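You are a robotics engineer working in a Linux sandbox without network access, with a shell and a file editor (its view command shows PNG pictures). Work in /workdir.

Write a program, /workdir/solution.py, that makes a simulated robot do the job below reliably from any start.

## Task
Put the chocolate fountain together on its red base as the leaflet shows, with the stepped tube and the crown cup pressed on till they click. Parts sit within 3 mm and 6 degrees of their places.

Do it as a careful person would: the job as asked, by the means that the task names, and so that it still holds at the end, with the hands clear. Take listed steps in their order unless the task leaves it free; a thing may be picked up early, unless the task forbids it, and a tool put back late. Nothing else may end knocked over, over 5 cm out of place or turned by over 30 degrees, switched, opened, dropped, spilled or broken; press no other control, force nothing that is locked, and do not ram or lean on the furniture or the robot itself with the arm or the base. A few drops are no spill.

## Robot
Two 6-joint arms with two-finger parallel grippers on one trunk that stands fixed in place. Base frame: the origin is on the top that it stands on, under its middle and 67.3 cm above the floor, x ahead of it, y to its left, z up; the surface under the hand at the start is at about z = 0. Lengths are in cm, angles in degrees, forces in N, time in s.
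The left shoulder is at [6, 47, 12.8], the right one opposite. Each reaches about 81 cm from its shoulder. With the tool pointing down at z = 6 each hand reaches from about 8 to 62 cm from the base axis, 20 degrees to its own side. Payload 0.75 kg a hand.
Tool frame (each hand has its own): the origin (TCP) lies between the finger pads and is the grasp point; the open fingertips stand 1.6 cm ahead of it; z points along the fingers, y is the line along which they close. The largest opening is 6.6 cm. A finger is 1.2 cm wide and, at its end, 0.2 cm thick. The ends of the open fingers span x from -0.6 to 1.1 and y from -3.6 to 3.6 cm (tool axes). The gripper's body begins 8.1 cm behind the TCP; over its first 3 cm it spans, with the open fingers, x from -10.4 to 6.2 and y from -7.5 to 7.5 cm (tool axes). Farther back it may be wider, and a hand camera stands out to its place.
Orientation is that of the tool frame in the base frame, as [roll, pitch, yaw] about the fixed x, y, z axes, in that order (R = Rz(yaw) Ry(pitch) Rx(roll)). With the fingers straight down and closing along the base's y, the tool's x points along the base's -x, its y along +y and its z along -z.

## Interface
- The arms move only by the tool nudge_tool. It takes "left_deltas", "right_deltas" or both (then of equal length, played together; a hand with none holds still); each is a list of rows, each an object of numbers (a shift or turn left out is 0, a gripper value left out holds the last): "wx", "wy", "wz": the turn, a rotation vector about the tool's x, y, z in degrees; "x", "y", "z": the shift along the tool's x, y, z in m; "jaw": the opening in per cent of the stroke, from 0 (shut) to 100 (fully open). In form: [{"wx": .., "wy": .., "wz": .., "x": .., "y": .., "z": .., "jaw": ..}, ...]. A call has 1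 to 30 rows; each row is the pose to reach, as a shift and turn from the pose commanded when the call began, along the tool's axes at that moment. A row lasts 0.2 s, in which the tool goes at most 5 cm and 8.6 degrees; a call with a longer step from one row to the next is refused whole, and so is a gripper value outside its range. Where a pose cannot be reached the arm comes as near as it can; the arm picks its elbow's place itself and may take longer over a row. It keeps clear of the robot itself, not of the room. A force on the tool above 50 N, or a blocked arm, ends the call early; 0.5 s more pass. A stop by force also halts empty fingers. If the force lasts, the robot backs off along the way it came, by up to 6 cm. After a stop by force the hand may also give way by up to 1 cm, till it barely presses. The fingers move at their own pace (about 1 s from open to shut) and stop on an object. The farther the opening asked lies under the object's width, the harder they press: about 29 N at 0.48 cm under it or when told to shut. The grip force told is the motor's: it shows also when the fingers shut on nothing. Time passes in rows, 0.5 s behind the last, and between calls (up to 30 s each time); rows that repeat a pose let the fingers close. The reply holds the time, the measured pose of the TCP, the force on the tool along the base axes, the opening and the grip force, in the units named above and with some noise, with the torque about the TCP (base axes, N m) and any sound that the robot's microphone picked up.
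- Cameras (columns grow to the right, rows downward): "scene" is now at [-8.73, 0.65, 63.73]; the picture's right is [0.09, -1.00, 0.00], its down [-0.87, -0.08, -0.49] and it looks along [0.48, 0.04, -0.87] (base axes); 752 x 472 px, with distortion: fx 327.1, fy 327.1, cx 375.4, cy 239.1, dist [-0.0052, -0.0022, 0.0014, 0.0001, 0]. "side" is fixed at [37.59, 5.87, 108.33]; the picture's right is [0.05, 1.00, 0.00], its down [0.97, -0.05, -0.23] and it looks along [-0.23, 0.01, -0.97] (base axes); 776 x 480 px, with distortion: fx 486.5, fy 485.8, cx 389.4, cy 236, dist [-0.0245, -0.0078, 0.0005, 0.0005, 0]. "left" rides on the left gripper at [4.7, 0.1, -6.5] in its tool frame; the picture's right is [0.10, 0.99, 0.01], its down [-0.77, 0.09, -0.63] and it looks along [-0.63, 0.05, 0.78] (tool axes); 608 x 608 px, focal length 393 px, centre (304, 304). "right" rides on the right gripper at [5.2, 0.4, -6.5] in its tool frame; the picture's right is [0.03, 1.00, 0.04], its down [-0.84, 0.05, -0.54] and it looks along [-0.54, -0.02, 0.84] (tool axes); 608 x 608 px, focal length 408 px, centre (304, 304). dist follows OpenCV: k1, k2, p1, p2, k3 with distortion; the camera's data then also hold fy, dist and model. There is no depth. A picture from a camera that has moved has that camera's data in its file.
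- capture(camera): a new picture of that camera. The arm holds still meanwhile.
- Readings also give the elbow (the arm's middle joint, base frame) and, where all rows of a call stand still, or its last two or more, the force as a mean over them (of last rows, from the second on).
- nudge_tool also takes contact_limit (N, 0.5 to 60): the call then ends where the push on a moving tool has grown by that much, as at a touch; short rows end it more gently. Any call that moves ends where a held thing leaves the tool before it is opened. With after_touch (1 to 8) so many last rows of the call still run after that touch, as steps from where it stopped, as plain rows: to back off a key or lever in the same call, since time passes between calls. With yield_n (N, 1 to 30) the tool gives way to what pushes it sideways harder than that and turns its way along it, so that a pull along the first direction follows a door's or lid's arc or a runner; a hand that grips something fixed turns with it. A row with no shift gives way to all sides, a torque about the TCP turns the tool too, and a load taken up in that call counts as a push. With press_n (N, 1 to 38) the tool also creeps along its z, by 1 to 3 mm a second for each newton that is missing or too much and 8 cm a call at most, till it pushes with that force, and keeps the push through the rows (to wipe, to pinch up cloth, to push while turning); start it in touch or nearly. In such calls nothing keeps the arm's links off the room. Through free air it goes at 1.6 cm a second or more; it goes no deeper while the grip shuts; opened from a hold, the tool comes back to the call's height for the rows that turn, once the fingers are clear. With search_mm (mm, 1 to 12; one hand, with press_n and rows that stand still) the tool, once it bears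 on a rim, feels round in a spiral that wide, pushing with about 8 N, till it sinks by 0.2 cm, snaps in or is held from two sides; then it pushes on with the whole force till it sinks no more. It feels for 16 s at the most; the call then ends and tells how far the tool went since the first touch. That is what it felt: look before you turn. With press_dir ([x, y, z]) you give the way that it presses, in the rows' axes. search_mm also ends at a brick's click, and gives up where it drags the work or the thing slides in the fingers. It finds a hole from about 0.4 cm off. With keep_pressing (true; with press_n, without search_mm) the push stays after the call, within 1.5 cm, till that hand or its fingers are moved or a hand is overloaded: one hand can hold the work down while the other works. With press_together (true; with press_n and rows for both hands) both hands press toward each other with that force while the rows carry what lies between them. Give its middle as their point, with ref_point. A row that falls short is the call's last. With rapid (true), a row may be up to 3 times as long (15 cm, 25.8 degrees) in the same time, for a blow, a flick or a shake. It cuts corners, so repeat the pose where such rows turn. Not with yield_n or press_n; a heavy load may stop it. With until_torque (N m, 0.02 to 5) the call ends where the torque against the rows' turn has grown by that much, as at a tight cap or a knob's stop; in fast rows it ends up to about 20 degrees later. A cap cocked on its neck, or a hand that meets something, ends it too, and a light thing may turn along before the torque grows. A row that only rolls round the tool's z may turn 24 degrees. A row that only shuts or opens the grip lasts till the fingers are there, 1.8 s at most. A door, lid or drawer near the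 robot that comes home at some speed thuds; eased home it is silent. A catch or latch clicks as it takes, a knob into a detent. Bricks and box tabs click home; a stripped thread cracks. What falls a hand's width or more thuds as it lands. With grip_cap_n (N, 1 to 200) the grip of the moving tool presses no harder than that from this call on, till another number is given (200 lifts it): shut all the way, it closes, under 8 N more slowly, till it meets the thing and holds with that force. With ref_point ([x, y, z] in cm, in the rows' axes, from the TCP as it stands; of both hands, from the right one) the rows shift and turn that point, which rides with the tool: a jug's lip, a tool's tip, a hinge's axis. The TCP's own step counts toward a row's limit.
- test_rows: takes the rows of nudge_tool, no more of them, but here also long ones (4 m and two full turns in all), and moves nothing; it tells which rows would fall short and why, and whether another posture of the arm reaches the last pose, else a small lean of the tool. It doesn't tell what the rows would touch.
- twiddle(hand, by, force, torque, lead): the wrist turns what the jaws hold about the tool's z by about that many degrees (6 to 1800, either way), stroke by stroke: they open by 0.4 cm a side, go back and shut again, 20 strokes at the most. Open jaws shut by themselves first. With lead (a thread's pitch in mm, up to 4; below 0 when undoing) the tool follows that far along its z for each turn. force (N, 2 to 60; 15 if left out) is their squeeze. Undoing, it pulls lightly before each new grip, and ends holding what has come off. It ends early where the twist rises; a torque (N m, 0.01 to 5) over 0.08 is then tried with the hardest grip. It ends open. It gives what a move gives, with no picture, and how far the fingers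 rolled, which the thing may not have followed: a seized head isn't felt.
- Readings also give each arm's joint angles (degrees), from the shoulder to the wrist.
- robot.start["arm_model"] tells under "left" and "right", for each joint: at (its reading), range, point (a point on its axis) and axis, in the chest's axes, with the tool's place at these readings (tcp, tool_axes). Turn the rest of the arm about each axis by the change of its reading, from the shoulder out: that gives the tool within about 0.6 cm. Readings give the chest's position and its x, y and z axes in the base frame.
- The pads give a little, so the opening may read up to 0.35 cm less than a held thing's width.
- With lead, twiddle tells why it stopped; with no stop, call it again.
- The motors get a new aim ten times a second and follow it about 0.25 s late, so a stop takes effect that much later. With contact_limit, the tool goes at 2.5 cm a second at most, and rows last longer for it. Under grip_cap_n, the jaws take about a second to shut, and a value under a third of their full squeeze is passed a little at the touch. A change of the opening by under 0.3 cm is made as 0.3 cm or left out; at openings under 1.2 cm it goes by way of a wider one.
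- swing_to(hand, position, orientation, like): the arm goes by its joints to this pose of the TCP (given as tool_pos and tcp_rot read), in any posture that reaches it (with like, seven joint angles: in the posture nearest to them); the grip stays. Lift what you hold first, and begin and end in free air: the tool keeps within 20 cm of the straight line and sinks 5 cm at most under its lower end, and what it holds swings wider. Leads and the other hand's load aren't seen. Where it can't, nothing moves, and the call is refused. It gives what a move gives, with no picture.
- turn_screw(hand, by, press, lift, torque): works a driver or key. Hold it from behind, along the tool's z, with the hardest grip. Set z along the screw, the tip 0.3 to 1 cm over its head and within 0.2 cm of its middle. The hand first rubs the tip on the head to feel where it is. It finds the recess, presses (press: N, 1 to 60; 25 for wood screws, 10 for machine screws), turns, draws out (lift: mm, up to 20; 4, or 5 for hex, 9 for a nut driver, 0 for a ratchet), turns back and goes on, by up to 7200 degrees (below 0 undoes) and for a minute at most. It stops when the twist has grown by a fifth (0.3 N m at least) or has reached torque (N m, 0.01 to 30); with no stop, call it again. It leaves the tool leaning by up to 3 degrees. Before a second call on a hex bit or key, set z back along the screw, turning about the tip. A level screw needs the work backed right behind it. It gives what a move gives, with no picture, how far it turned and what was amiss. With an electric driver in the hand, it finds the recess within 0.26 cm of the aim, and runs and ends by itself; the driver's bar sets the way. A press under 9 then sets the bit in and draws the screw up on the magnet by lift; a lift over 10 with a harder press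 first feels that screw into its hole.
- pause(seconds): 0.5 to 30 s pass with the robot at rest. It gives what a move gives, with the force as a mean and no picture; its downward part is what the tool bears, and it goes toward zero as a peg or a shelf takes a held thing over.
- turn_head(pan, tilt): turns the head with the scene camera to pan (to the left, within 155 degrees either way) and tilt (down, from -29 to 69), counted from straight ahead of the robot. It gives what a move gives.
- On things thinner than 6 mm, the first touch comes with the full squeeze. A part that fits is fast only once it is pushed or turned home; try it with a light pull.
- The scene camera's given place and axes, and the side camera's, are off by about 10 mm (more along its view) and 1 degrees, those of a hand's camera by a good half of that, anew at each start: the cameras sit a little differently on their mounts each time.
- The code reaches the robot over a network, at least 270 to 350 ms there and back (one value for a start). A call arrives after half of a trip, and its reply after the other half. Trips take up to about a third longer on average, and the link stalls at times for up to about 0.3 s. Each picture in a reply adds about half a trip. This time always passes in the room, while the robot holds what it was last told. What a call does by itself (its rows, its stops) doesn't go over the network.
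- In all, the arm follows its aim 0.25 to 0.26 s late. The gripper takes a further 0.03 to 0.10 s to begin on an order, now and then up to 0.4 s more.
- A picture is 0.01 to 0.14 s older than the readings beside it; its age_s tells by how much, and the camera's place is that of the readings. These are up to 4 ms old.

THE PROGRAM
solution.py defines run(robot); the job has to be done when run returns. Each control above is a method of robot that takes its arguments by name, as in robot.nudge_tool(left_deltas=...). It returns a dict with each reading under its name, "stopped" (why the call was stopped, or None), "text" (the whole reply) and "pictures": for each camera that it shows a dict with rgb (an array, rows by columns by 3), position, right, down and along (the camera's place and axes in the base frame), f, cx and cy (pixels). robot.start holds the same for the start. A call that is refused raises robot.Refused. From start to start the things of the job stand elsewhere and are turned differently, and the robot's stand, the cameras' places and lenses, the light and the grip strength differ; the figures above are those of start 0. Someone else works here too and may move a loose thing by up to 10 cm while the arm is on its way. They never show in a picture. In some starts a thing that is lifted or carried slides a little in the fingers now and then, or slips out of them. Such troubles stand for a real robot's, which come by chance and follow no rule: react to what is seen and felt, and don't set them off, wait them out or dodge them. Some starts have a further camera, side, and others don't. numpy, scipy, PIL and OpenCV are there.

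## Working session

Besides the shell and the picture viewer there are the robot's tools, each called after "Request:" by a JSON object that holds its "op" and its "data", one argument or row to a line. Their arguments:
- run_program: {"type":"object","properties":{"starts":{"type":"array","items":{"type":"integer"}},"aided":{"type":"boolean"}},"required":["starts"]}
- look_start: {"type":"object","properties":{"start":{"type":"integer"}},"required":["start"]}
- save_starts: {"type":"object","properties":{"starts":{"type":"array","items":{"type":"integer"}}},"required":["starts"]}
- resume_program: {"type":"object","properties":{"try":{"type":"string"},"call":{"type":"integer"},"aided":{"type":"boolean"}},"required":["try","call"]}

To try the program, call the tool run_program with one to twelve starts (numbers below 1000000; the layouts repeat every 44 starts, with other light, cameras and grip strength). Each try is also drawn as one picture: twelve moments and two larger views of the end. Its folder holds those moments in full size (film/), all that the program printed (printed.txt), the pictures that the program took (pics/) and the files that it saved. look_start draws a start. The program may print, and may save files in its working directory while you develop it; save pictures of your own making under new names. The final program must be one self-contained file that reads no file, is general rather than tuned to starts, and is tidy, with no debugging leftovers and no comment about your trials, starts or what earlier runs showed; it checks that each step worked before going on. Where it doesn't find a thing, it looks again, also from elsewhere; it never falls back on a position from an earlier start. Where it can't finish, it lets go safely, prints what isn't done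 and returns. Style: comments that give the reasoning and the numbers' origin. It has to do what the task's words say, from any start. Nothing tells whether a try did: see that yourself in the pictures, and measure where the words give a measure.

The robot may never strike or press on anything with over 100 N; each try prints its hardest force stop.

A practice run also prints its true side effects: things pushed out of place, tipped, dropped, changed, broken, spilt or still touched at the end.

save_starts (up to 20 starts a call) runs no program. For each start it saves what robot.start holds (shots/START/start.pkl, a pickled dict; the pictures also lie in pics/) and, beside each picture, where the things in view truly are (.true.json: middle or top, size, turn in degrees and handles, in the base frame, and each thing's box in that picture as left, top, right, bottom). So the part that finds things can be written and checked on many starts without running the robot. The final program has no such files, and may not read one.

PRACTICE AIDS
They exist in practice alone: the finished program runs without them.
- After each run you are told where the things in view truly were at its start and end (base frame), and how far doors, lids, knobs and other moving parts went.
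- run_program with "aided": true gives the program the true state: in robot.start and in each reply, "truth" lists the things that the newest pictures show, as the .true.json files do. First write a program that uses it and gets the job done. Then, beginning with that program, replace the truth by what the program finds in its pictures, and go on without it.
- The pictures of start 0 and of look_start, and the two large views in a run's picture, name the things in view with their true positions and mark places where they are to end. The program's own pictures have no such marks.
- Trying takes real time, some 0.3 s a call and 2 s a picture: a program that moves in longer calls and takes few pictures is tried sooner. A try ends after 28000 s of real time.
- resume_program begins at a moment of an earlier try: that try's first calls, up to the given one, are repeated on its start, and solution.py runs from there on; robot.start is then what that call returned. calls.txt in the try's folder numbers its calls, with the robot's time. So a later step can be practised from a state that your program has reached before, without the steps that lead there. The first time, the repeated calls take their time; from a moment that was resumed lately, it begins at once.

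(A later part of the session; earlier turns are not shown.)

View /workdir/v/m.png

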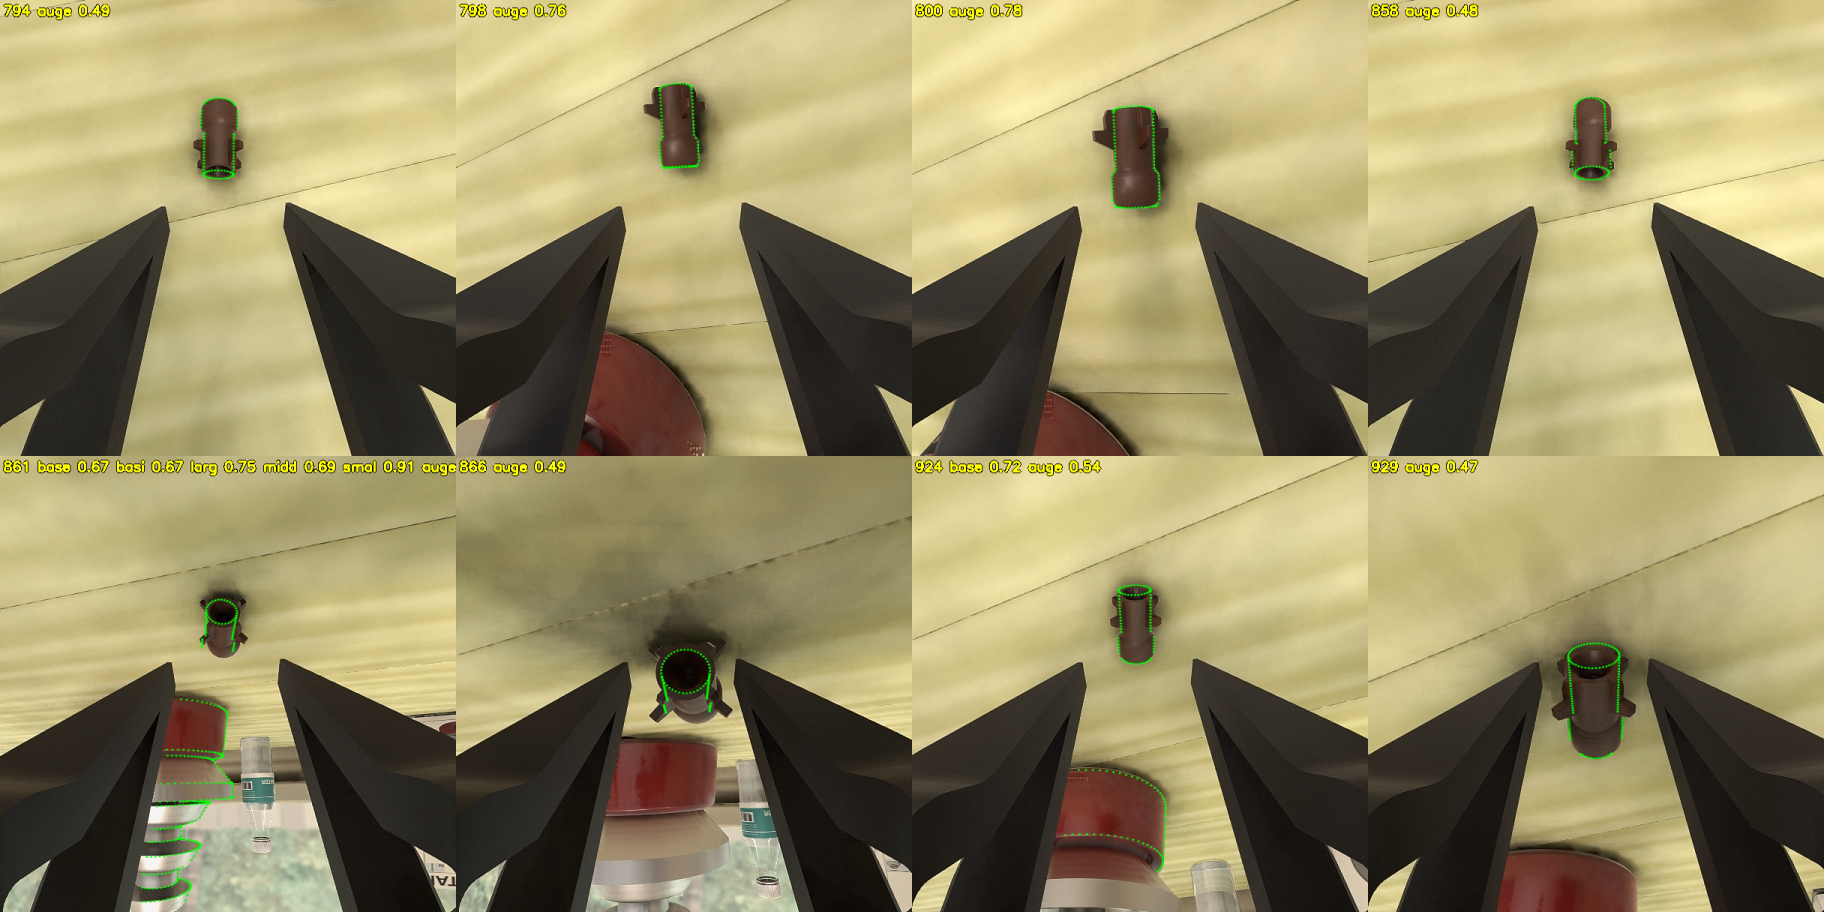

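```bash
cd /workdir && cat src/b_shapes.py src/c_belief.py
```

```text
# ------------------------------------------------------------------------------------------------ shapes

class Lathe:
    """A solid of revolution. The profile runs up the outside and down the inside, in rows of radius, height
    and how plainly that corner shows as an edge, from 0 to 1."""

    def __init__(self, profile):
        profile = np.array(profile, float)
        self.start, self.sharp = profile[:, :2], profile[:, 2]
        self.run = np.roll(self.start, -1, 0) - self.start
        self.radius, self.height = self.start.max(0)
        self.skin = np.vstack([ring(r, z, int(8 * r) + 3) for start, run in zip(self.start, self.run)
                               for r, z in np.linspace(start, start + run, int(norm(run)) + 1, endpoint=False)])

    def lines(self, eye, step):
        """Points and tangents, about `step` apart, on the corners and on the outline as seen from `eye`."""
        points, tangents = [], []
        for (r, z), (dr, dz), sharp in zip(self.start, self.run, self.sharp):
            if sharp:
                circle = ring(r, z, int(sharp * np.clip(2 * np.pi * r / step, 10, 80)))
                points.append(circle)
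                tangents.append(circle[:, [Y, X, Z]] * [-1 / r, 1 / r, 0])
            if dz > 0.05:
                # A cone's outline lies where its tangent plane passes through the eye.
                cosine = (r + (eye[Z] - z) * dr / dz) / max(norm(eye[:2]), 1e-6)
                if abs(cosine) < 0.95:
                    length = np.hypot(dr, dz)
                    count = int(np.clip(length / step, 1, 30))
                    for angle in np.arctan2(eye[Y], eye[X]) + np.arccos(cosine) * np.array([1, -1]):
                        out = np.array([np.cos(angle), np.sin(angle), 0])
                        along = dr * out + dz * UP
                        points.append(r * out + z * UP + np.outer((np.arange(count) + 0.5) / count, along))
                        tangents.append(np.tile(along / length, (count, 1)))
        return np.vstack(points), np.vstack(tangents)

    def hides(self, eye, points):
        """Which points have this solid between themselves and the eye."""
        ray = eye - points
        length = norm(ray, axis=1, keepdims=True)
        ray = ray / length
        (r, z), (dr, dz) = self.start.T, self.run.T
        r = r - 0.004 * np.sign(dz)  # a hair thinner, so that an outline does not hide itself
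        dz = np.where(abs(dz) < 1e-4, 1e-4, dz)
        r_here, r_rate = r + dr / dz * (points[:, 2:] - z), dr / dz * ray[:, 2:]
        a = (ray[:, :2] ** 2).sum(1, keepdims=True) - r_rate ** 2
        b = (ray[:, :2] * points[:, :2]).sum(1, keepdims=True) - r_here * r_rate
        c = (points[:, :2] ** 2).sum(1, keepdims=True) - r_here ** 2
        square = b * b - a * c
        hidden = np.zeros(len(points), bool)
        for sign in (1, -1):
            far = (sign * np.sqrt(np.maximum(square, 0)) - b) / (a + 1e-12)
            share = (points[:, 2:] + far * ray[:, 2:] - z) / dz
            hidden |= ((square > 0) & (far > 0.06) & (far < length) & (share >= 0) & (share <= 1)).any(1)
        return hidden


class Screw(Lathe):
    """A lathe with a right-handed flight round it."""

    def __init__(self, profile, radius, foot, pitch, turns, thickness):
        super().__init__(profile)
        self.radius, self.foot, self.pitch, self.turns, self.thickness = radius, foot, pitch, turns, thickness
        self.skin = np.vstack([self.skin, self.flight(8)])

    def flight(self, per_turn):
        way = np.linspace(0, self.turns, per_turn * self.turns)
        angle = 2 * np.pi * way
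        return np.c_[self.radius * np.cos(angle), self.radius * np.sin(angle), self.foot + self.pitch * way]

    def lines(self, eye, step):
        points, tangents = super().lines(eye, step)
        rim = self.flight(int(np.clip(5 / step, 10, 30)))
        along = np.gradient(rim, axis=0)
        # Of the rim's upper and lower corner, the one that stands out against the background is the edge.
        normal = np.cross(along, eye - rim)
        rim[:, Z] += self.thickness / 2 * np.tanh(4 * (normal * rim)[:, :2].sum(1) / (normal[:, Z] + 1e-9))
        return np.vstack([points, rim]), np.vstack([tangents, along / norm(along, axis=1, keepdims=True)])

    def hides(self, eye, points):
        ray = eye - points
        nearest = -(ray * points)[:, :2].sum(1) / (ray * ray)[:, :2].sum(1)
        share = nearest + np.linspace(-1, 1, 11)[:, None] * self.radius / norm(ray[:, :2], axis=1)
        path = points + np.maximum(share, 0.15 / norm(ray, axis=1))[..., None] * ray
        way = (path[..., Z] - self.foot) / self.pitch
        storey = np.floor(way - np.unwrap(bearing(path), period=360, axis=0) / 360)
        inside = (norm(path[..., :2], axis=-1) < self.radius) & (way > 0) & (way < self.turns)
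        return super().hides(eye, points) | ((storey[1:] != storey[:-1]) & inside[1:] & inside[:-1]).any(0)


def tier(radius, height, knee, bore):
    """The three tiers share one make: a two-sloped skirt under a collar 1.28 high and 0.39 thick."""
    return Lathe([(radius, 0, 1), (*knee, 0), (bore + 0.39, height - 1.28, 1), (bore + 0.39, height, 1),
                  (bore, height, 1), (bore, height - 1.54, 1), (knee[0] - 0.2, knee[1] - 0.2, 0), (radius - 0.3, 0, 0)])


BASE, BASIN, AUGER, WIDE, LARGE = "base", "basin", "auger", "wide tube", "large tier"
STEPPED, MIDDLE, SMALL, CROWN, GUIDE = "stepped tube", "middle tier", "small tier", "crown cup", "auger guide"

# The product's proportions, measured in close-up pictures. A set is made to one factor in width and one in
# height, both about 0.93, which the filter finds.
SHAPES = {
    BASE: Lathe([(7.6, 0, 0), (7.6, 0.9, 0), (8.2, 0.9, 1), (7.45, 6.2, 0), (7.37, 6.35, 1), (1.19, 6.77, 1),
                 (1.19, 8.09, 0), (0.95, 8.4, 1), (0.38, 8.4, 0), (0.38, 10.1, 0), (0, 10.1, 0), (0, 0, 0)]),
    BASIN: Lathe([(6.0, 0, 1), (8.6, 2.97, 1), (8.6, 4.6, 1), (8.29, 4.6, 1), (8.29, 3.11, 1), (5.88, 0.28, 1),
                  (1.61, 0.28, 1), (1.49, 1.54, 1), (1.29, 1.54, 1), (1.29, 0, 1)]),
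    AUGER: Screw([(1.05, 0, 1), (1.05, 2.2, 1), (0.39, 2.5, 0), (0.39, 9, 0), (0.39, 15.8, 0), (0.39, 18.45, 0),
                  (0.2, 18.8, 1), (0, 18.8, 0), (0, 0, 0)],
                 radius=1.12, foot=2.425, pitch=1.9, turns=7, thickness=0.14),
    WIDE: Lathe([(2.7, 0, 1), (2.7, 0.5, 1), (1.99, 0.5, 1), (1.99, 6.54, 0.6), (2.38, 6.8, 0.8), (2.38, 7.0, 1),
                 (1.99, 7.0, 0.8), (1.99, 9.1, 0), (1.89, 9.2, 1), (1.74, 9.2, 1), (1.58, 8.0, 0), (1.58, 0.4, 0),
                 (1.8, 0, 1)]),
    LARGE: tier(5.8, 3.8, (4.52, 1.87), 2.04),
    STEPPED: Lathe([(1.49, 0, 1), (1.63, 0.16, 0), (1.63, 1.0, 0.3), (2.02, 1.0, 0.7), (2.02, 3.2, 0.4),
                    (1.83, 3.2, 0.3), (1.83, 6.95, 0.4), (1.64, 6.95, 0.3), (1.64, 10.1, 0), (1.52, 10.2, 1),
                    (1.33, 10.2, 1), (1.35, 0, 1)]),
    MIDDLE: tier(4.7, 3.5, (3.67, 1.62), 1.85),
    SMALL: tier(3.7, 3.2, (3.05, 1.47), 1.66),
    CROWN: Lathe([(2.0, 0, 1), (2.0, 1.0, 0), (2.6, 1.79, 0.3), (2.6, 2.8, 1), (2.29, 2.8, 1), (2.29, 2.0, 0),
                  (1.7, 1.3, 0), (1.37, 1.3, 1), (1.37, 0.97, 0.6), (1.65, 0.97, 0), (1.65, 0, 0)]),
    GUIDE: Lathe([(0.86, 0, 1), (0.86, 2.57, 0), (1.06, 2.77, 0), (1.06, 4.0, 0), (0.93, 4.2, 1), (0, 4.2, 0),
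                  (0, 0, 0)]),
}

# The edges of the finger at +y that its camera sees, in tool axes, with y counted from half the opening: from
# its back to the tip, across the tip, and back along the inner face.
FINGER_EDGE = np.array([[1.612, 1.91, -2.5], [0.791, 0.043, 1.663], [-0.208, 0, 1.57], [-2.158, 0.524, -4.0]])


def box(low, high):
    return np.array([[x, y, z] for x in (low[X], high[X]) for y in (low[Y], high[Y]) for z in (low[Z], high[Z])], float)


def on_both_fingers(points, opening):
    points = np.asarray(points) + [0, opening / 2, 0]
    return [points, points * [1, -1, 1]]


def hand_blocks(opening):
    """Convex pieces that cover a hand, in tool axes: the two fingers' blades and roots, then its body."""
    blade = np.vstack([FINGER_EDGE, [[-0.2, 0.2, 1.6], [-1.7, 1.9, -2.5], [1.7, 0.4, -2.5]]])
    root = np.vstack([box([-1.7, 0.4, -2.5], [1.6, 1.9, -2.5]), box([-2.6, 0.55, -5.5], [2.6, 2.7, -4.2])])
    body = [box([-2.3, -7.5, -9.5], [2.3, 7.5, -5.5]), box([-3, -3.5, -22], [3, 3.5, -9]),
            box([-10.4, -2.4, -13], [-2, 2.4, -8]), box([2, -0.9, -8], [6.2, 0.9, -6])]
    return on_both_fingers(blade, opening) + on_both_fingers(root, opening), body


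# ------------------------------------------------------------------------------------------------ belief

class Belief:
    """Mean and covariance of all unknowns. A pose is described by a chain: a list of fixed matrices and of
    slices of six unknowns, each of which stands for a small shift and turn at that place of the chain."""

    def __init__(self):
        self.mean, self.cov = np.zeros(0), np.zeros((0, 0))
        self.size = self.add([0.06, 0.05])
        self.mean[self.size] = 0.93
        self.table = self.add([0, 0, 0.7, 0, 0, 0])

    def add(self, spread):
        block = slice(len(self.mean), len(self.mean) + len(spread))
        self.mean, self.cov = np.pad(self.mean, (0, len(spread))), np.pad(self.cov, (0, len(spread)))
        self.loosen(block, spread)
        return block

    def drop_from(self, index):
        self.mean, self.cov = self.mean[:index], self.cov[:index, :index]

    def loosen(self, block, spread):
        self.cov[block, block] += np.diag(np.square(spread))

    def renew(self, block, spread, keep=0.0):
        """Forgets a block, all but the share `keep`."""
        self.mean[block] *= keep
        self.cov[block, :] *= keep
        self.cov[:, block] *= keep
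        self.loosen(block, np.multiply(spread, np.sqrt(1 - keep ** 2)))

    def pose(self, chain, mean=None):
        return self.trace(chain, self.mean if mean is None else mean)[0]

    @staticmethod
    def trace(chain, mean):
        """A chain's pose, and its frame at each of its blocks."""
        pose, stops = np.eye(4), []
        for item in chain:
            if isinstance(item, slice):
                pose = pose @ rigid(mean[item])
                stops.append((item, pose))
            else:
                pose = pose @ item
        return pose, stops

    def relative(self, chain, viewer, mean):
        """The pose of `chain` in the frame of `viewer`, and how the unknowns shift it, turn it (both in its own
        axes) and size it: a matrix of eight rows."""
        (pose, stops), (origin, viewer_stops) = self.trace(chain, mean), self.trace(viewer, mean)
        slopes, back = np.zeros((8, len(mean))), inv(pose)
        for sign, group in ((1, stops), (-1, viewer_stops)):
            for block, frame in group:
                local = back @ frame
                axes, (x, y, z) = local[:3, :3], local[:3, 3]
                slopes[:3, block] += sign * np.hstack([axes, np.array([[0, -z, y], [z, 0, -x], [-y, x, 0]]) @ axes])
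                slopes[3:6, block.start + 3:block.stop] += sign * axes
        slopes[6:, self.size] = np.eye(2)
        return inv(origin) @ pose, slopes

    def stretch(self, mean=None):
        width, height = (self.mean if mean is None else mean)[self.size]
        return np.diag([width, width, height, 1.0])

    def corrected(self, slopes, weight, pull):
        """Mean and covariance after a measurement, given as information (weight, pull) on slopes @ change."""
        cross = self.cov @ slopes.T
        gain = cross @ inv(np.eye(len(pull)) + weight @ slopes @ cross)
        cov = self.cov - gain @ weight @ cross.T
        return self.mean + gain @ pull, (cov + cov.T) / 2


class Part:
    """A piece of the fountain: on the table, in a hand or on the tower."""

    def __init__(self, name, belief):
        self.name, self.shape, self.belief = name, SHAPES[name], belief
        # The share of its outline that has to lie on edges. The cream auger and the mirroring tube are faint.
        self.match = 0.3 if name in (AUGER, STEPPED) else 0.42
        self.keyed = name == AUGER  # with its flight and its square socket, it matters how that one is turned
        self.spins = range(0, 360, 60) if self.keyed else [0]
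        self.lean = 90 if name == STEPPED else 0  # how it most likely rests
        self.block = belief.add(np.zeros(6))
        self.support = self.anchor = self.tail = None

    def put(self, support, anchor, spread, tail=np.eye(4)):
        """Takes the part to be at anchor @ tail on its support (a part, an arm, or None for the table), give or
        take `spread` in the anchor's axes."""
        self.support, self.anchor, self.tail = support, anchor, tail
        self.belief.renew(self.block, spread)

    def forget(self):
        self.support = self.anchor = None

    @property
    def known(self):
        return self.anchor is not None

    def chain(self):
        return (self.support.chain() if self.support else [self.belief.table]) + [self.anchor, self.block, self.tail]

    @property
    def pose(self):
        return self.belief.pose(self.chain())

    @property
    def skin(self):
        return apply(self.pose @ self.belief.stretch(), self.shape.skin)

    @property
    def radius(self):
        return self.shape.radius * self.belief.stretch()[X, X]

    @property
    def height(self):
        return self.shape.height * self.belief.stretch()[Z, Z]
```

```bash
cd /workdir && cat src/d_vision.py src/e_arm.py
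```

```text
# ------------------------------------------------------------------------------------------------ vision

EDGE_NOISE = 0.7  # pixels by which one edge point strays
OUTLINE_NOISE = 0.4  # pixels by which light and shade shift a whole outline
EDGE_COUNT = 30  # the points of one outline share their errors, so they count as this many at most


def blur(image, sigma):
    return cv2.GaussianBlur(image, (0, 0), sigma)


class View:
    """A picture, the chain of its camera, and maps of its edges."""

    def __init__(self, picture, chain):
        self.rgb, self.chain = picture["rgb"].astype(np.float32), chain
        self.focal = np.array([picture["f"], picture.get("fy", picture["f"])])
        self.centre = np.array([picture["cx"], picture["cy"]]) - 0.5
        self.dist = picture.get("dist")
        self.range = np.zeros(self.rgb.shape[:2], np.uint8)  # how far each pixel sees before something hides the rest
        self.range[4:-4, 4:-4] = 255
        # Contrast is counted relative to brightness, and against a floor that rises with the picture's grain.
        smooth = blur(self.rgb, 0.8)
        level = blur(self.rgb, 2.0) + 25
        dx, dy = (cv2.Sobel(smooth, -1, *order) / (8 * level) for order in ((1, 0), (0, 1)))
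        xx, yy, xy = (blur(product.mean(2), 0.6) for product in (dx * dx, dy * dy, dx * dy))
        slope = np.sqrt(xx + yy)
        self.floor = 0.005 + np.percentile(slope[::4, ::4], 30)
        ridge = np.maximum(slope - 0.8 * blur(slope, 2.5), 0) ** 2
        strength = ridge / (ridge + (0.5 * self.floor) ** 2)
        # An edge's direction is kept as a complex number of twice its angle, which is blind to its sign.
        self.field = strength * (xx - yy + 2j * xy) / (xx + yy + 1e-9)
        self.soft_field = blur(self.field.real, 0.9) + 1j * blur(self.field.imag, 0.9)

    def pixels(self, points):
        """Projects points that are given in the camera's frame."""
        flat = points[..., :2] / np.maximum(points[..., 2:], 0.3)
        if self.dist is not None:
            k1, k2, p1, p2, k3 = self.dist
            r2 = np.minimum((flat * flat).sum(-1, keepdims=True), 3)
            flat = flat * (1 + r2 * (k1 + r2 * (k2 + r2 * k3)) + 2 * (flat @ [p2, p1])[..., None]) + r2 * [p2, p1]
        return flat * self.focal + self.centre

    def project(self, solid, points, tangents):
        """Pixels and unit normals of a shape's edge points; `solid` leads from the shape to the camera."""
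        pixels = self.pixels(apply(solid, points))
        along = self.pixels(apply(solid, points + 0.01 * tangents)) - pixels
        return pixels, along[..., ::-1] * [1, -1] / (norm(along, axis=-1, keepdims=True) + 1e-12)

    @staticmethod
    def at(image, pixels):
        column = np.clip(pixels[..., 0] + 0.5, 0, image.shape[1] - 1).astype(int)
        row = np.clip(pixels[..., 1] + 0.5, 0, image.shape[0] - 1).astype(int)
        return image[row, column]

    def agreement(self, field, pixels, normals):
        """Near 1 on an edge that runs the expected way, and 0 on average elsewhere."""
        return (self.at(field, pixels) * ((normals[..., 0] - 1j * normals[..., 1]) ** 2).astype(np.complex64)).real

    @property
    def clear(self):
        return np.uint8(self.range == 255)

    def shows(self, points):
        return (points[:, Z] > 2) & (points[:, Z] < self.at(self.range, self.pixels(points)))

    def cover(self, corners):
        """Marks as hidden what lies behind a convex block, given in the camera's frame."""
        if corners[:, Z].max() > 1:
            hull = cv2.convexHull(np.clip(self.pixels(corners), -5000, 5000).astype(np.int32))
            block, depth = np.full_like(self.range, 255), max(int(corners[:, Z].min()), 0)
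            cv2.fillConvexPoly(block, hull, depth)
            cv2.polylines(block, [hull], True, depth, 7)
            self.range = np.minimum(self.range, block)

    def offsets(self, pixels, normals, slack):
        """For each point, the way along its normal to the edge within about `slack` pixels, and a weight."""
        steps = np.arange(-2 * round(3 * slack + 3), 2 * round(3 * slack + 3) + 1) / 2
        sideways = np.arange(-2, 3)[:, None, None] * (normals[:, ::-1] * [1, -1])[:, None, None]
        grid = pixels[:, None, None] + steps[:, None] * normals[:, None, None] + sideways
        cut = cv2.remap(self.rgb, grid.reshape(len(pixels), -1, 2).astype(np.float32), None, cv2.INTER_LINEAR,
                        borderMode=cv2.BORDER_REPLICATE).reshape(len(pixels), 5, -1, 3).mean(1)
        change = ndimage.gaussian_filter1d(cut, 1.3, 1, order=1) / (cut.mean(1, keepdims=True) + 25)
        slope = 2 * np.sqrt((change ** 2).mean(2))
        ridge = np.maximum(slope - 0.6 * ndimage.gaussian_filter1d(slope, 5, 1), 0)[:, 1:-1] ** 2
        before, here, after = slope[:, :-2], slope[:, 1:-1], slope[:, 2:]
        peak = (here > before) & (here >= after)
        place = steps[1:-1] + peak * 0.25 * (before - after) / np.minimum(before - 2 * here + after, -1e-9)
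        vote = peak * ridge / (ridge + self.floor ** 2) * np.exp(-0.5 * (place / slack) ** 2)
        total = vote.sum(1)
        return (vote * place).sum(1) / (total + 1e-9), total / (total + 0.25)

    def motion(self, pose, stretch, points):
        """How edge points move in the picture as their shape is shifted, turned and sized: (n, 2, 8)."""
        local = points * np.diag(stretch)[:3]
        nudges = [*np.eye(3), *(np.cross(axis, local) for axis in np.eye(3)), points * [1, 1, 0], points * UP]
        pixels = self.pixels(apply(pose, local))
        return np.stack([self.pixels(apply(pose, local + 1e-4 * nudge)) - pixels for nudge in nudges], -1) / 1e-4


def camera_pose(picture):
    pose = shift(picture["position"])
    pose[:3, :3] = Rotation.from_matrix(np.c_[picture["right"], picture["down"], picture["along"]]).as_matrix()
    return pose


def best_guess(view, pixels, normals, motion, cov):
    """The change within `cov` that lays most of an outline on edges, found by narrowing random trials."""
    values, vectors = np.linalg.eigh(cov)
    root = vectors * np.sqrt(np.maximum(values, 0))
    every = max(1, len(pixels) // 90)
    pixels, normals, motion = pixels[::every], normals[::every], motion[::every]
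    _, reach, modes = np.linalg.svd((motion @ root).reshape(-1, len(cov)) / np.sqrt(len(pixels)), full_matrices=False)
    if reach[0] < 0.6:
        return np.zeros(len(cov))
    modes, reach = root @ modes[reach > 0.3].T, reach[reach > 0.3]
    effect = (motion @ modes).reshape(-1, len(reach)).T.astype(np.float32)
    dice = np.random.default_rng(0)
    trials = 1.2 * dice.standard_normal((int(np.clip(300 * reach[0], 500, 5000)), len(reach)))
    for step in (4, 3, 2, 1.4, 1, 0.6, 0):
        moved = pixels.astype(np.float32) + (trials.astype(np.float32) @ effect).reshape(len(trials), -1, 2)
        score = view.agreement(view.soft_field, moved, normals).mean(1) - 0.006 * (trials ** 2).sum(1)
        best = trials[np.argsort(-score)[:20]]
        scatter = dice.standard_normal((480, len(reach))) * np.minimum(step / reach, 0.2 * step)
        trials = np.vstack([best, np.tile(best, (24, 1)) + scatter])
    return modes @ trials[0]


class Fit:
    """A part's outline matched to one picture. `score` is the share of it that lies on edges (None if too little
    of it is in sight); `accept` passes what the match tells on to the belief."""

    def __init__(self, view, part, others):
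        self.view, self.part, self.others, self.belief = view, part, others, part.belief
        self.mean, self.cov, self.score = self.belief.mean, self.belief.cov, None
        if not self.draw():
            return
        cross = self.cov @ self.slopes.T
        prior = self.slopes @ cross
        guess = best_guess(view, self.pixels, self.normals, self.motion, prior)
        self.mean = self.mean + cross @ np.linalg.lstsq(prior, guess, rcond=1e-10)[0]
        for slack in (1.5, 1.2, 1.0, 0.8, 0.8, 0.8):
            if not self.draw(anew=slack > 1):
                return
            self.refine(slack)
        self.draw(anew=False)
        self.score = float(view.agreement(view.field, self.pixels, self.normals).mean())

    def draw(self, anew=True):
        belief, view, shape = self.belief, self.view, self.part.shape
        pose, self.slopes = belief.relative(self.part.chain(), view.chain, self.mean)
        stretch = belief.stretch(self.mean)
        if anew:
            eye = inv(pose @ stretch)[:3, 3]
            four_pixels = 4 * norm(eye - UP * shape.height / 2) / view.focal[0]
            points, tangents = shape.lines(eye, min(four_pixels, shape.radius / 6))
            in_camera = apply(pose @ stretch, points)
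            facing = ~shape.hides(eye, points)
            shown = facing & view.shows(in_camera)
            camera = belief.pose(view.chain, self.mean)
            for other in self.others:
                into = inv(belief.pose(other.chain(), self.mean) @ stretch) @ camera
                shown[shown] = ~other.shape.hides(into[:3, 3], apply(into, in_camera[shown]))
            if shown.sum() < max(14, 0.25 * facing.sum()):
                return False
            self.points, self.tangents = points[shown], tangents[shown]
        self.pixels, self.normals = view.project(pose @ stretch, self.points, self.tangents)
        self.motion = view.motion(pose, stretch, self.points)
        self.motion[..., 3 + Z] *= self.part.keyed
        return True

    def refine(self, slack):
        offset, trust = self.view.offsets(self.pixels, self.normals, slack)
        rows = np.einsum("nij,ni->nj", self.motion, self.normals)
        trust *= min(1, EDGE_COUNT / max(trust.sum(), 1)) / EDGE_NOISE ** 2
        weighted, shared = rows.T * trust, self.normals.T * trust
        weighted -= weighted @ self.normals @ inv(shared @ self.normals + np.eye(2) / OUTLINE_NOISE ** 2) @ shared
        so_far = rows @ self.slopes @ (self.mean - self.belief.mean)
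        self.mean, self.cov = self.belief.corrected(self.slopes, weighted @ rows, weighted @ (offset + so_far))

    @property
    def good(self):
        return self.score is not None and self.score > self.part.match

    def accept(self):
        self.belief.mean, self.belief.cov = self.mean, self.cov


def true_mount(view, mount, opening):
    """Where a hand's camera really sits, from the outline of its fingers; also how well that outline matched."""
    points, tangents = [], []
    for corners in on_both_fingers(FINGER_EDGE, opening):
        for first, last, count in zip(corners, corners[1:], (24, 10, 30)):
            points.append(np.linspace(first, last, count + 2)[1:-1])
            tangents.append(np.tile(last - first, (count, 1)))
    points, tangents = np.vstack(points), np.vstack(tangents)
    spread = np.array([0.45, 0.45, 0.7, 0.007, 0.007, 0.007])  # the stated error of a hand camera's data
    # The fingers are nearly black, so a first, coarse match goes to the outline of all that is dark.
    bright = blur(view.rgb.max(2), 1.2)
    dark = cv2.morphologyEx(np.uint8(bright < 0.42 * np.percentile(bright, 70)), cv2.MORPH_OPEN, np.ones((5, 5)))
    stencil = View({"rgb": blur(np.dstack([200.0 * dark] * 3), 1), "f": view.focal[0], "cx": view.centre[0] + 0.5,
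                    "cy": view.centre[1] + 0.5}, None)
    fault = np.zeros(6)
    for slack in (25, 18, 12, 8, 5, 3, 2, 1.5, 1, 0.8, 0.8, 0.8):
        pixels, normals = view.project(inv(mount @ rigid(fault)), points, tangents)
        offset, trust = (stencil if slack > 2 else view).offsets(pixels, normals, slack)
        inside = view.at(stencil.clear, pixels)
        moved = [view.pixels(apply(inv(mount @ rigid(fault + 1e-5 * axis)), points)) for axis in np.eye(6)]
        rows = ((np.array(moved) - pixels) * normals).sum(-1) / 1e-5
        weighted = rows * trust * inside / min(slack, 5) ** 2
        fault += np.linalg.solve(weighted @ rows.T + np.diag(spread ** -2), weighted @ offset - fault / spread ** 2)
    return mount @ rigid(fault), (trust * inside).sum() / inside.sum()


# -------------------------------------------------------------------------------------------------- arms

STROKE = 6.65  # opening at 100 per cent
SLOP = [0.03] * 3 + [0.0012] * 3  # what the faults of the links leave unexplained at the tool
CREEP = [0.03, 0.06, 0.03, 0.008, 0.02, 0.01]  # by how much a part shifts and turns in the fingers in one move
GIVE = np.array([0.25, 0.25, 0.25, 0.7, 0.3, 7.0])  # measured degrees by which each joint yields to 1 N m


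class Arm:
    """One arm: where its tool truly is, and moves that allow for the friction in its joints."""

    def __init__(self, robot, side, belief, readings):
        self.robot, self.side, self.belief, self.readings = robot, side, belief, readings
        # The arm's foot stands some millimetres off; each joint's zero is off, the wrist's by degrees.
        self.faults = []
        for axis, zero in zip(JOINT_AXES, (0.7, 0.5, 0.6, 2.0, 2.0, 2.0)):
            spread = np.array([0.05] * 3 + [0.001] * 3 if self.faults else [0.35, 0.35, 0.15, 0.003, 0.003, 0])
            spread[3 + axis] = np.radians(zero)
            self.faults.append(belief.add(spread))
        self.slop = belief.add(SLOP)
        self.mount_fault = belief.add([0.02] * 3 + [0.002] * 3)
        self.joints = self.read_joints()
        self.mount = inv(forward(side, self.joints)) @ camera_pose(readings["pictures"][side])
        self.aim = self.joints - self.friction(self.joints)[0]  # rows count from the robot's aim, which it doesn't tell
        self.stick = np.zeros(6)  # where each joint's aim lies in its band of friction, from -1 to 1
        self.grip = None  # the grip in which it holds a part
        self.heard_snap = False

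    def read(self, name):
        return np.array(self.readings[f"{self.side}_{name}"], float)

    @property
    def opening(self):
        return float(self.read("opening"))

    @property
    def held(self):
        return self.grip and self.grip.part

    def read_joints(self):
        """The joint angles, worked out from the tool's pose, which is read more finely than they are."""
        rough = (np.delete(self.read("joint angles"), 2) - JOINT_ZERO) * JOINT_SIGN[self.side]
        tool = shift(self.read("tool_pos"))
        tool[:3, :3] = Rotation.from_euler("xyz", self.read("tcp_rot"), degrees=True).as_matrix()
        fine = inverse(self.side, tool)
        return fine if abs(fine - rough).max() < 2 else rough

    def chain(self, joints=None):
        parts = links(self.side, self.joints if joints is None else joints)
        return [item for pair in zip(parts, self.faults) for item in pair] + [FLANGE, self.slop]

    def camera_chain(self):
        return self.chain() + [self.mount_fault, self.mount]

    @property
    def pose(self):
        return self.belief.pose(self.chain())

    @property
    def posture(self):
        """The true joint angles."""
        zeros = [self.belief.mean[block][3 + axis] for block, axis in zip(self.faults, JOINT_AXES)]
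        return self.joints + np.degrees(zeros)

    @property
    def in_hand(self):
        return inv(self.pose) @ self.held.pose

    @property
    def load(self):
        """Balls that cover what the hand holds, in tool axes."""
        return moved_balls(self.in_hand, part_balls(self.held)) if self.held else None

    def solve(self, tool, near):
        """Joint angles that truly bring the tool to a pose, worked out from the posture `near`."""
        joints = near
        for _ in range(4):
            fault = inv(self.belief.pose(self.chain(joints))) @ forward(self.side, joints)
            joints = inverse(self.side, tool @ fault)
            if np.isnan(joints).any():
                break
        if leeway(joints) < 0.5:
            raise Trouble(f"the {self.side} arm does not reach there")
        return joints

    def friction(self, joints):
        """How far each joint sags from its aim, and how far the aim has to lead for it to move. Both were
        measured in slow steps up and down; the shoulder's grow with the torque that it bears."""
        elbow, tool = skeleton(self.side, np.r_[0, joints[1:]])
        out = np.array([elbow[X], (tool @ inv(FLANGE))[X, 3], tool[X, 3]]) - SHOULDER[self.side][X]
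        torque = out @ [0.117, 0.112, 0.039]
        return (np.array([0, 0.08 + 0.113 * torque, 0.48, 0, 0.12, 0]),
                np.array([0.11, 0.3 + 0.055 * abs(torque), 0.45, 0.2, 0.28, 0.2]))

    def lead(self):
        """How far each joint's aim lies beyond what sag and friction take up. This is what pushes on things."""
        sag, band = self.friction(self.joints)
        return self.aim - self.joints + sag - 0.8 * self.stick * band

    def note(self, reply):
        self.readings.update(reply)
        before, self.joints = self.joints, self.read_joints()
        self.belief.renew(self.slop, SLOP, keep=np.exp(-norm(self.joints - before) / 60))
        self.heard_snap |= any(sound in str(reply.get("heard")) for sound in ("snap", "click"))
        amiss = reply["stopped"] or next((reply[key] for key in reply if "out of reach" in key), None)
        if amiss:  # the robot then aims at where the arm stands
            self.aim, self.stick = self.joints.copy(), np.zeros(6)
        if self.held:
            part = self.held
            self.belief.loosen(part.block, CREEP)
            if "left the tool" in str(amiss) or self.opening < max(0.4 * self.grip.width, self.grip.width - 0.8):
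                self.grip = None
                part.forget()
                raise Trouble(f"the {part.name} has left the fingers")
        if amiss:
            raise Trouble(f"the {self.side} arm stopped short: {amiss}")

    def send(self, aims, opening=None, **options):
        """Plays a list of joint aims as rows; steps too long for a row (5 cm, 8.6 degrees) are halved."""
        waiting, aims = list(aims), [self.aim]
        while waiting:
            step = six_of(inv(forward(self.side, aims[-1])) @ forward(self.side, waiting[0]))
            if norm(step[:3]) > 4.8 or np.degrees(norm(step[3:])) > 8.3:
                waiting.insert(0, (aims[-1] + waiting[0]) / 2)
            else:
                aims.append(waiting.pop(0))
        for first in range(1, len(aims), 30):
            batch, rows = aims[first:first + 30], []
            for aim in batch:
                step = six_of(inv(forward(self.side, self.aim)) @ forward(self.side, aim))
                values = np.r_[step[:3] / 100, np.degrees(step[3:])].tolist()
                rows.append(dict(zip(("x", "y", "z", "wx", "wy", "wz"), values)))
                if opening is not None:
                    rows[-1]["jaw"] = float(np.clip(100 * opening / STROKE, 0, 100))
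            try:
                reply = self.robot.nudge_tool(**{f"{self.side}_deltas": rows}, **options)
            except self.robot.Refused as refusal:
                raise Trouble(f"the {self.side} arm refused a move: {refusal}") from None
            self.aim = batch[-1].copy()
            self.note(reply)

    def set_jaws(self, opening, **options):
        self.send([self.aim], opening, **options)

    def follow(self, path):
        """Leads the joints through a list of angles. Each aim runs ahead by the joint's friction; on a change of
        direction only most of the band is crossed, since falling short is mended more easily than overshooting."""
        start, last, lead, stick, aims = self.joints, self.joints, self.lead(), self.stick, []
        for joints in path:
            stick = np.where(abs(joints - last) > 0.04, np.sign(joints - last), stick)
            sag, band = self.friction(joints)
            aims.append(joints + lead - sag + 0.8 * stick * band)
            last = joints
        pushed = np.clip(self.stick + (aims[-1] - self.aim) / (0.8 * band), -1, 1)
        self.send(aims)
        self.stick = np.where(abs(self.joints - start) > 0.04, stick, pushed)

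    def sweep(self, route, pace):
        """Goes from posture to posture by the joints, in rows of about `pace` cm, setting off and ending gently."""
        path = []
        for first, last in zip([self.joints] + route, route):
            count = int(norm((last - first) * SWEEP) / pace) + 1
            path += [first + (last - first) * share for share in np.r_[(np.arange(count) + 0.5) / count, 1]]
        self.follow(path)
        self.aim -= self.lead() / 3  # in free air nothing is pushed, so a lead shows that the aim is reckoned wrong

    def line(self, tool, pace):
        """Joint angles along the straight way to a pose, `pace` cm (or 2 * pace degrees) apart."""
        start = self.pose
        way = six_of(inv(start) @ tool)
        count = int(max(norm(way[:3]), np.degrees(norm(way[3:])) / 2) / pace) + 1
        path = [self.joints]
        for share in np.arange(1, count + 1) / count:
            path.append(self.solve(start @ rigid(way * share), path[-1]))
        return path[1:]

    def glide(self, tool, pace=2.0):
        self.follow(self.line(tool, pace))

    def settle(self, tool, within, point=np.zeros(3), tries=6):
        """Corrects until a point of the tool is `within` its place sideways, and within twice that in height."""
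        for _ in range(tries):
            miss = apply(self.pose, point) - apply(tool, point)
            if norm(miss * [1, 1, 0.5]) < within:
                break
            self.glide(tool, 0.8)

    def press_home(self, point):
        """Presses straight down with a point of the tool, ever harder, until it clicks or the point slides off. Each
        joint's aim moves by as much as that joint yields, so the hand stays put and doesn't push the tower aside."""
        heights = apply(forward(self.side, self.joints + 0.01 * np.eye(7, 6)), point)[:, Z]
        levers = (heights[-1] - heights[:6]) / np.radians(0.01) / 100
        for _ in range(14):
            sunk = heights[-1] - apply(forward(self.side, self.joints), point)[Z]
            # A push fit takes up to about 28 N, friction hides some more, and the robot stops at 50.
            if self.heard_snap or sunk > 0.9 or self.read("wrist_force")[Z] > 40:
                break
            self.send([self.aim + 4 * GIVE * levers] * 2)
        self.relax()

    def relax(self):
        """Takes all push off the tool, so that nothing springs away when the fingers open."""
        self.send([self.joints - self.friction(self.joints)[0]])
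        self.stick = np.zeros(6)

    def let_go(self, opening, back):
        """Opens the fingers and draws them back. Opened under load, the robot eases the arm and tells of that."""
        self.grip, self.heard_snap = None, False
        with suppress(Trouble):
            self.set_jaws(opening)
        self.glide(self.pose @ lift(-back), 1.0)
```

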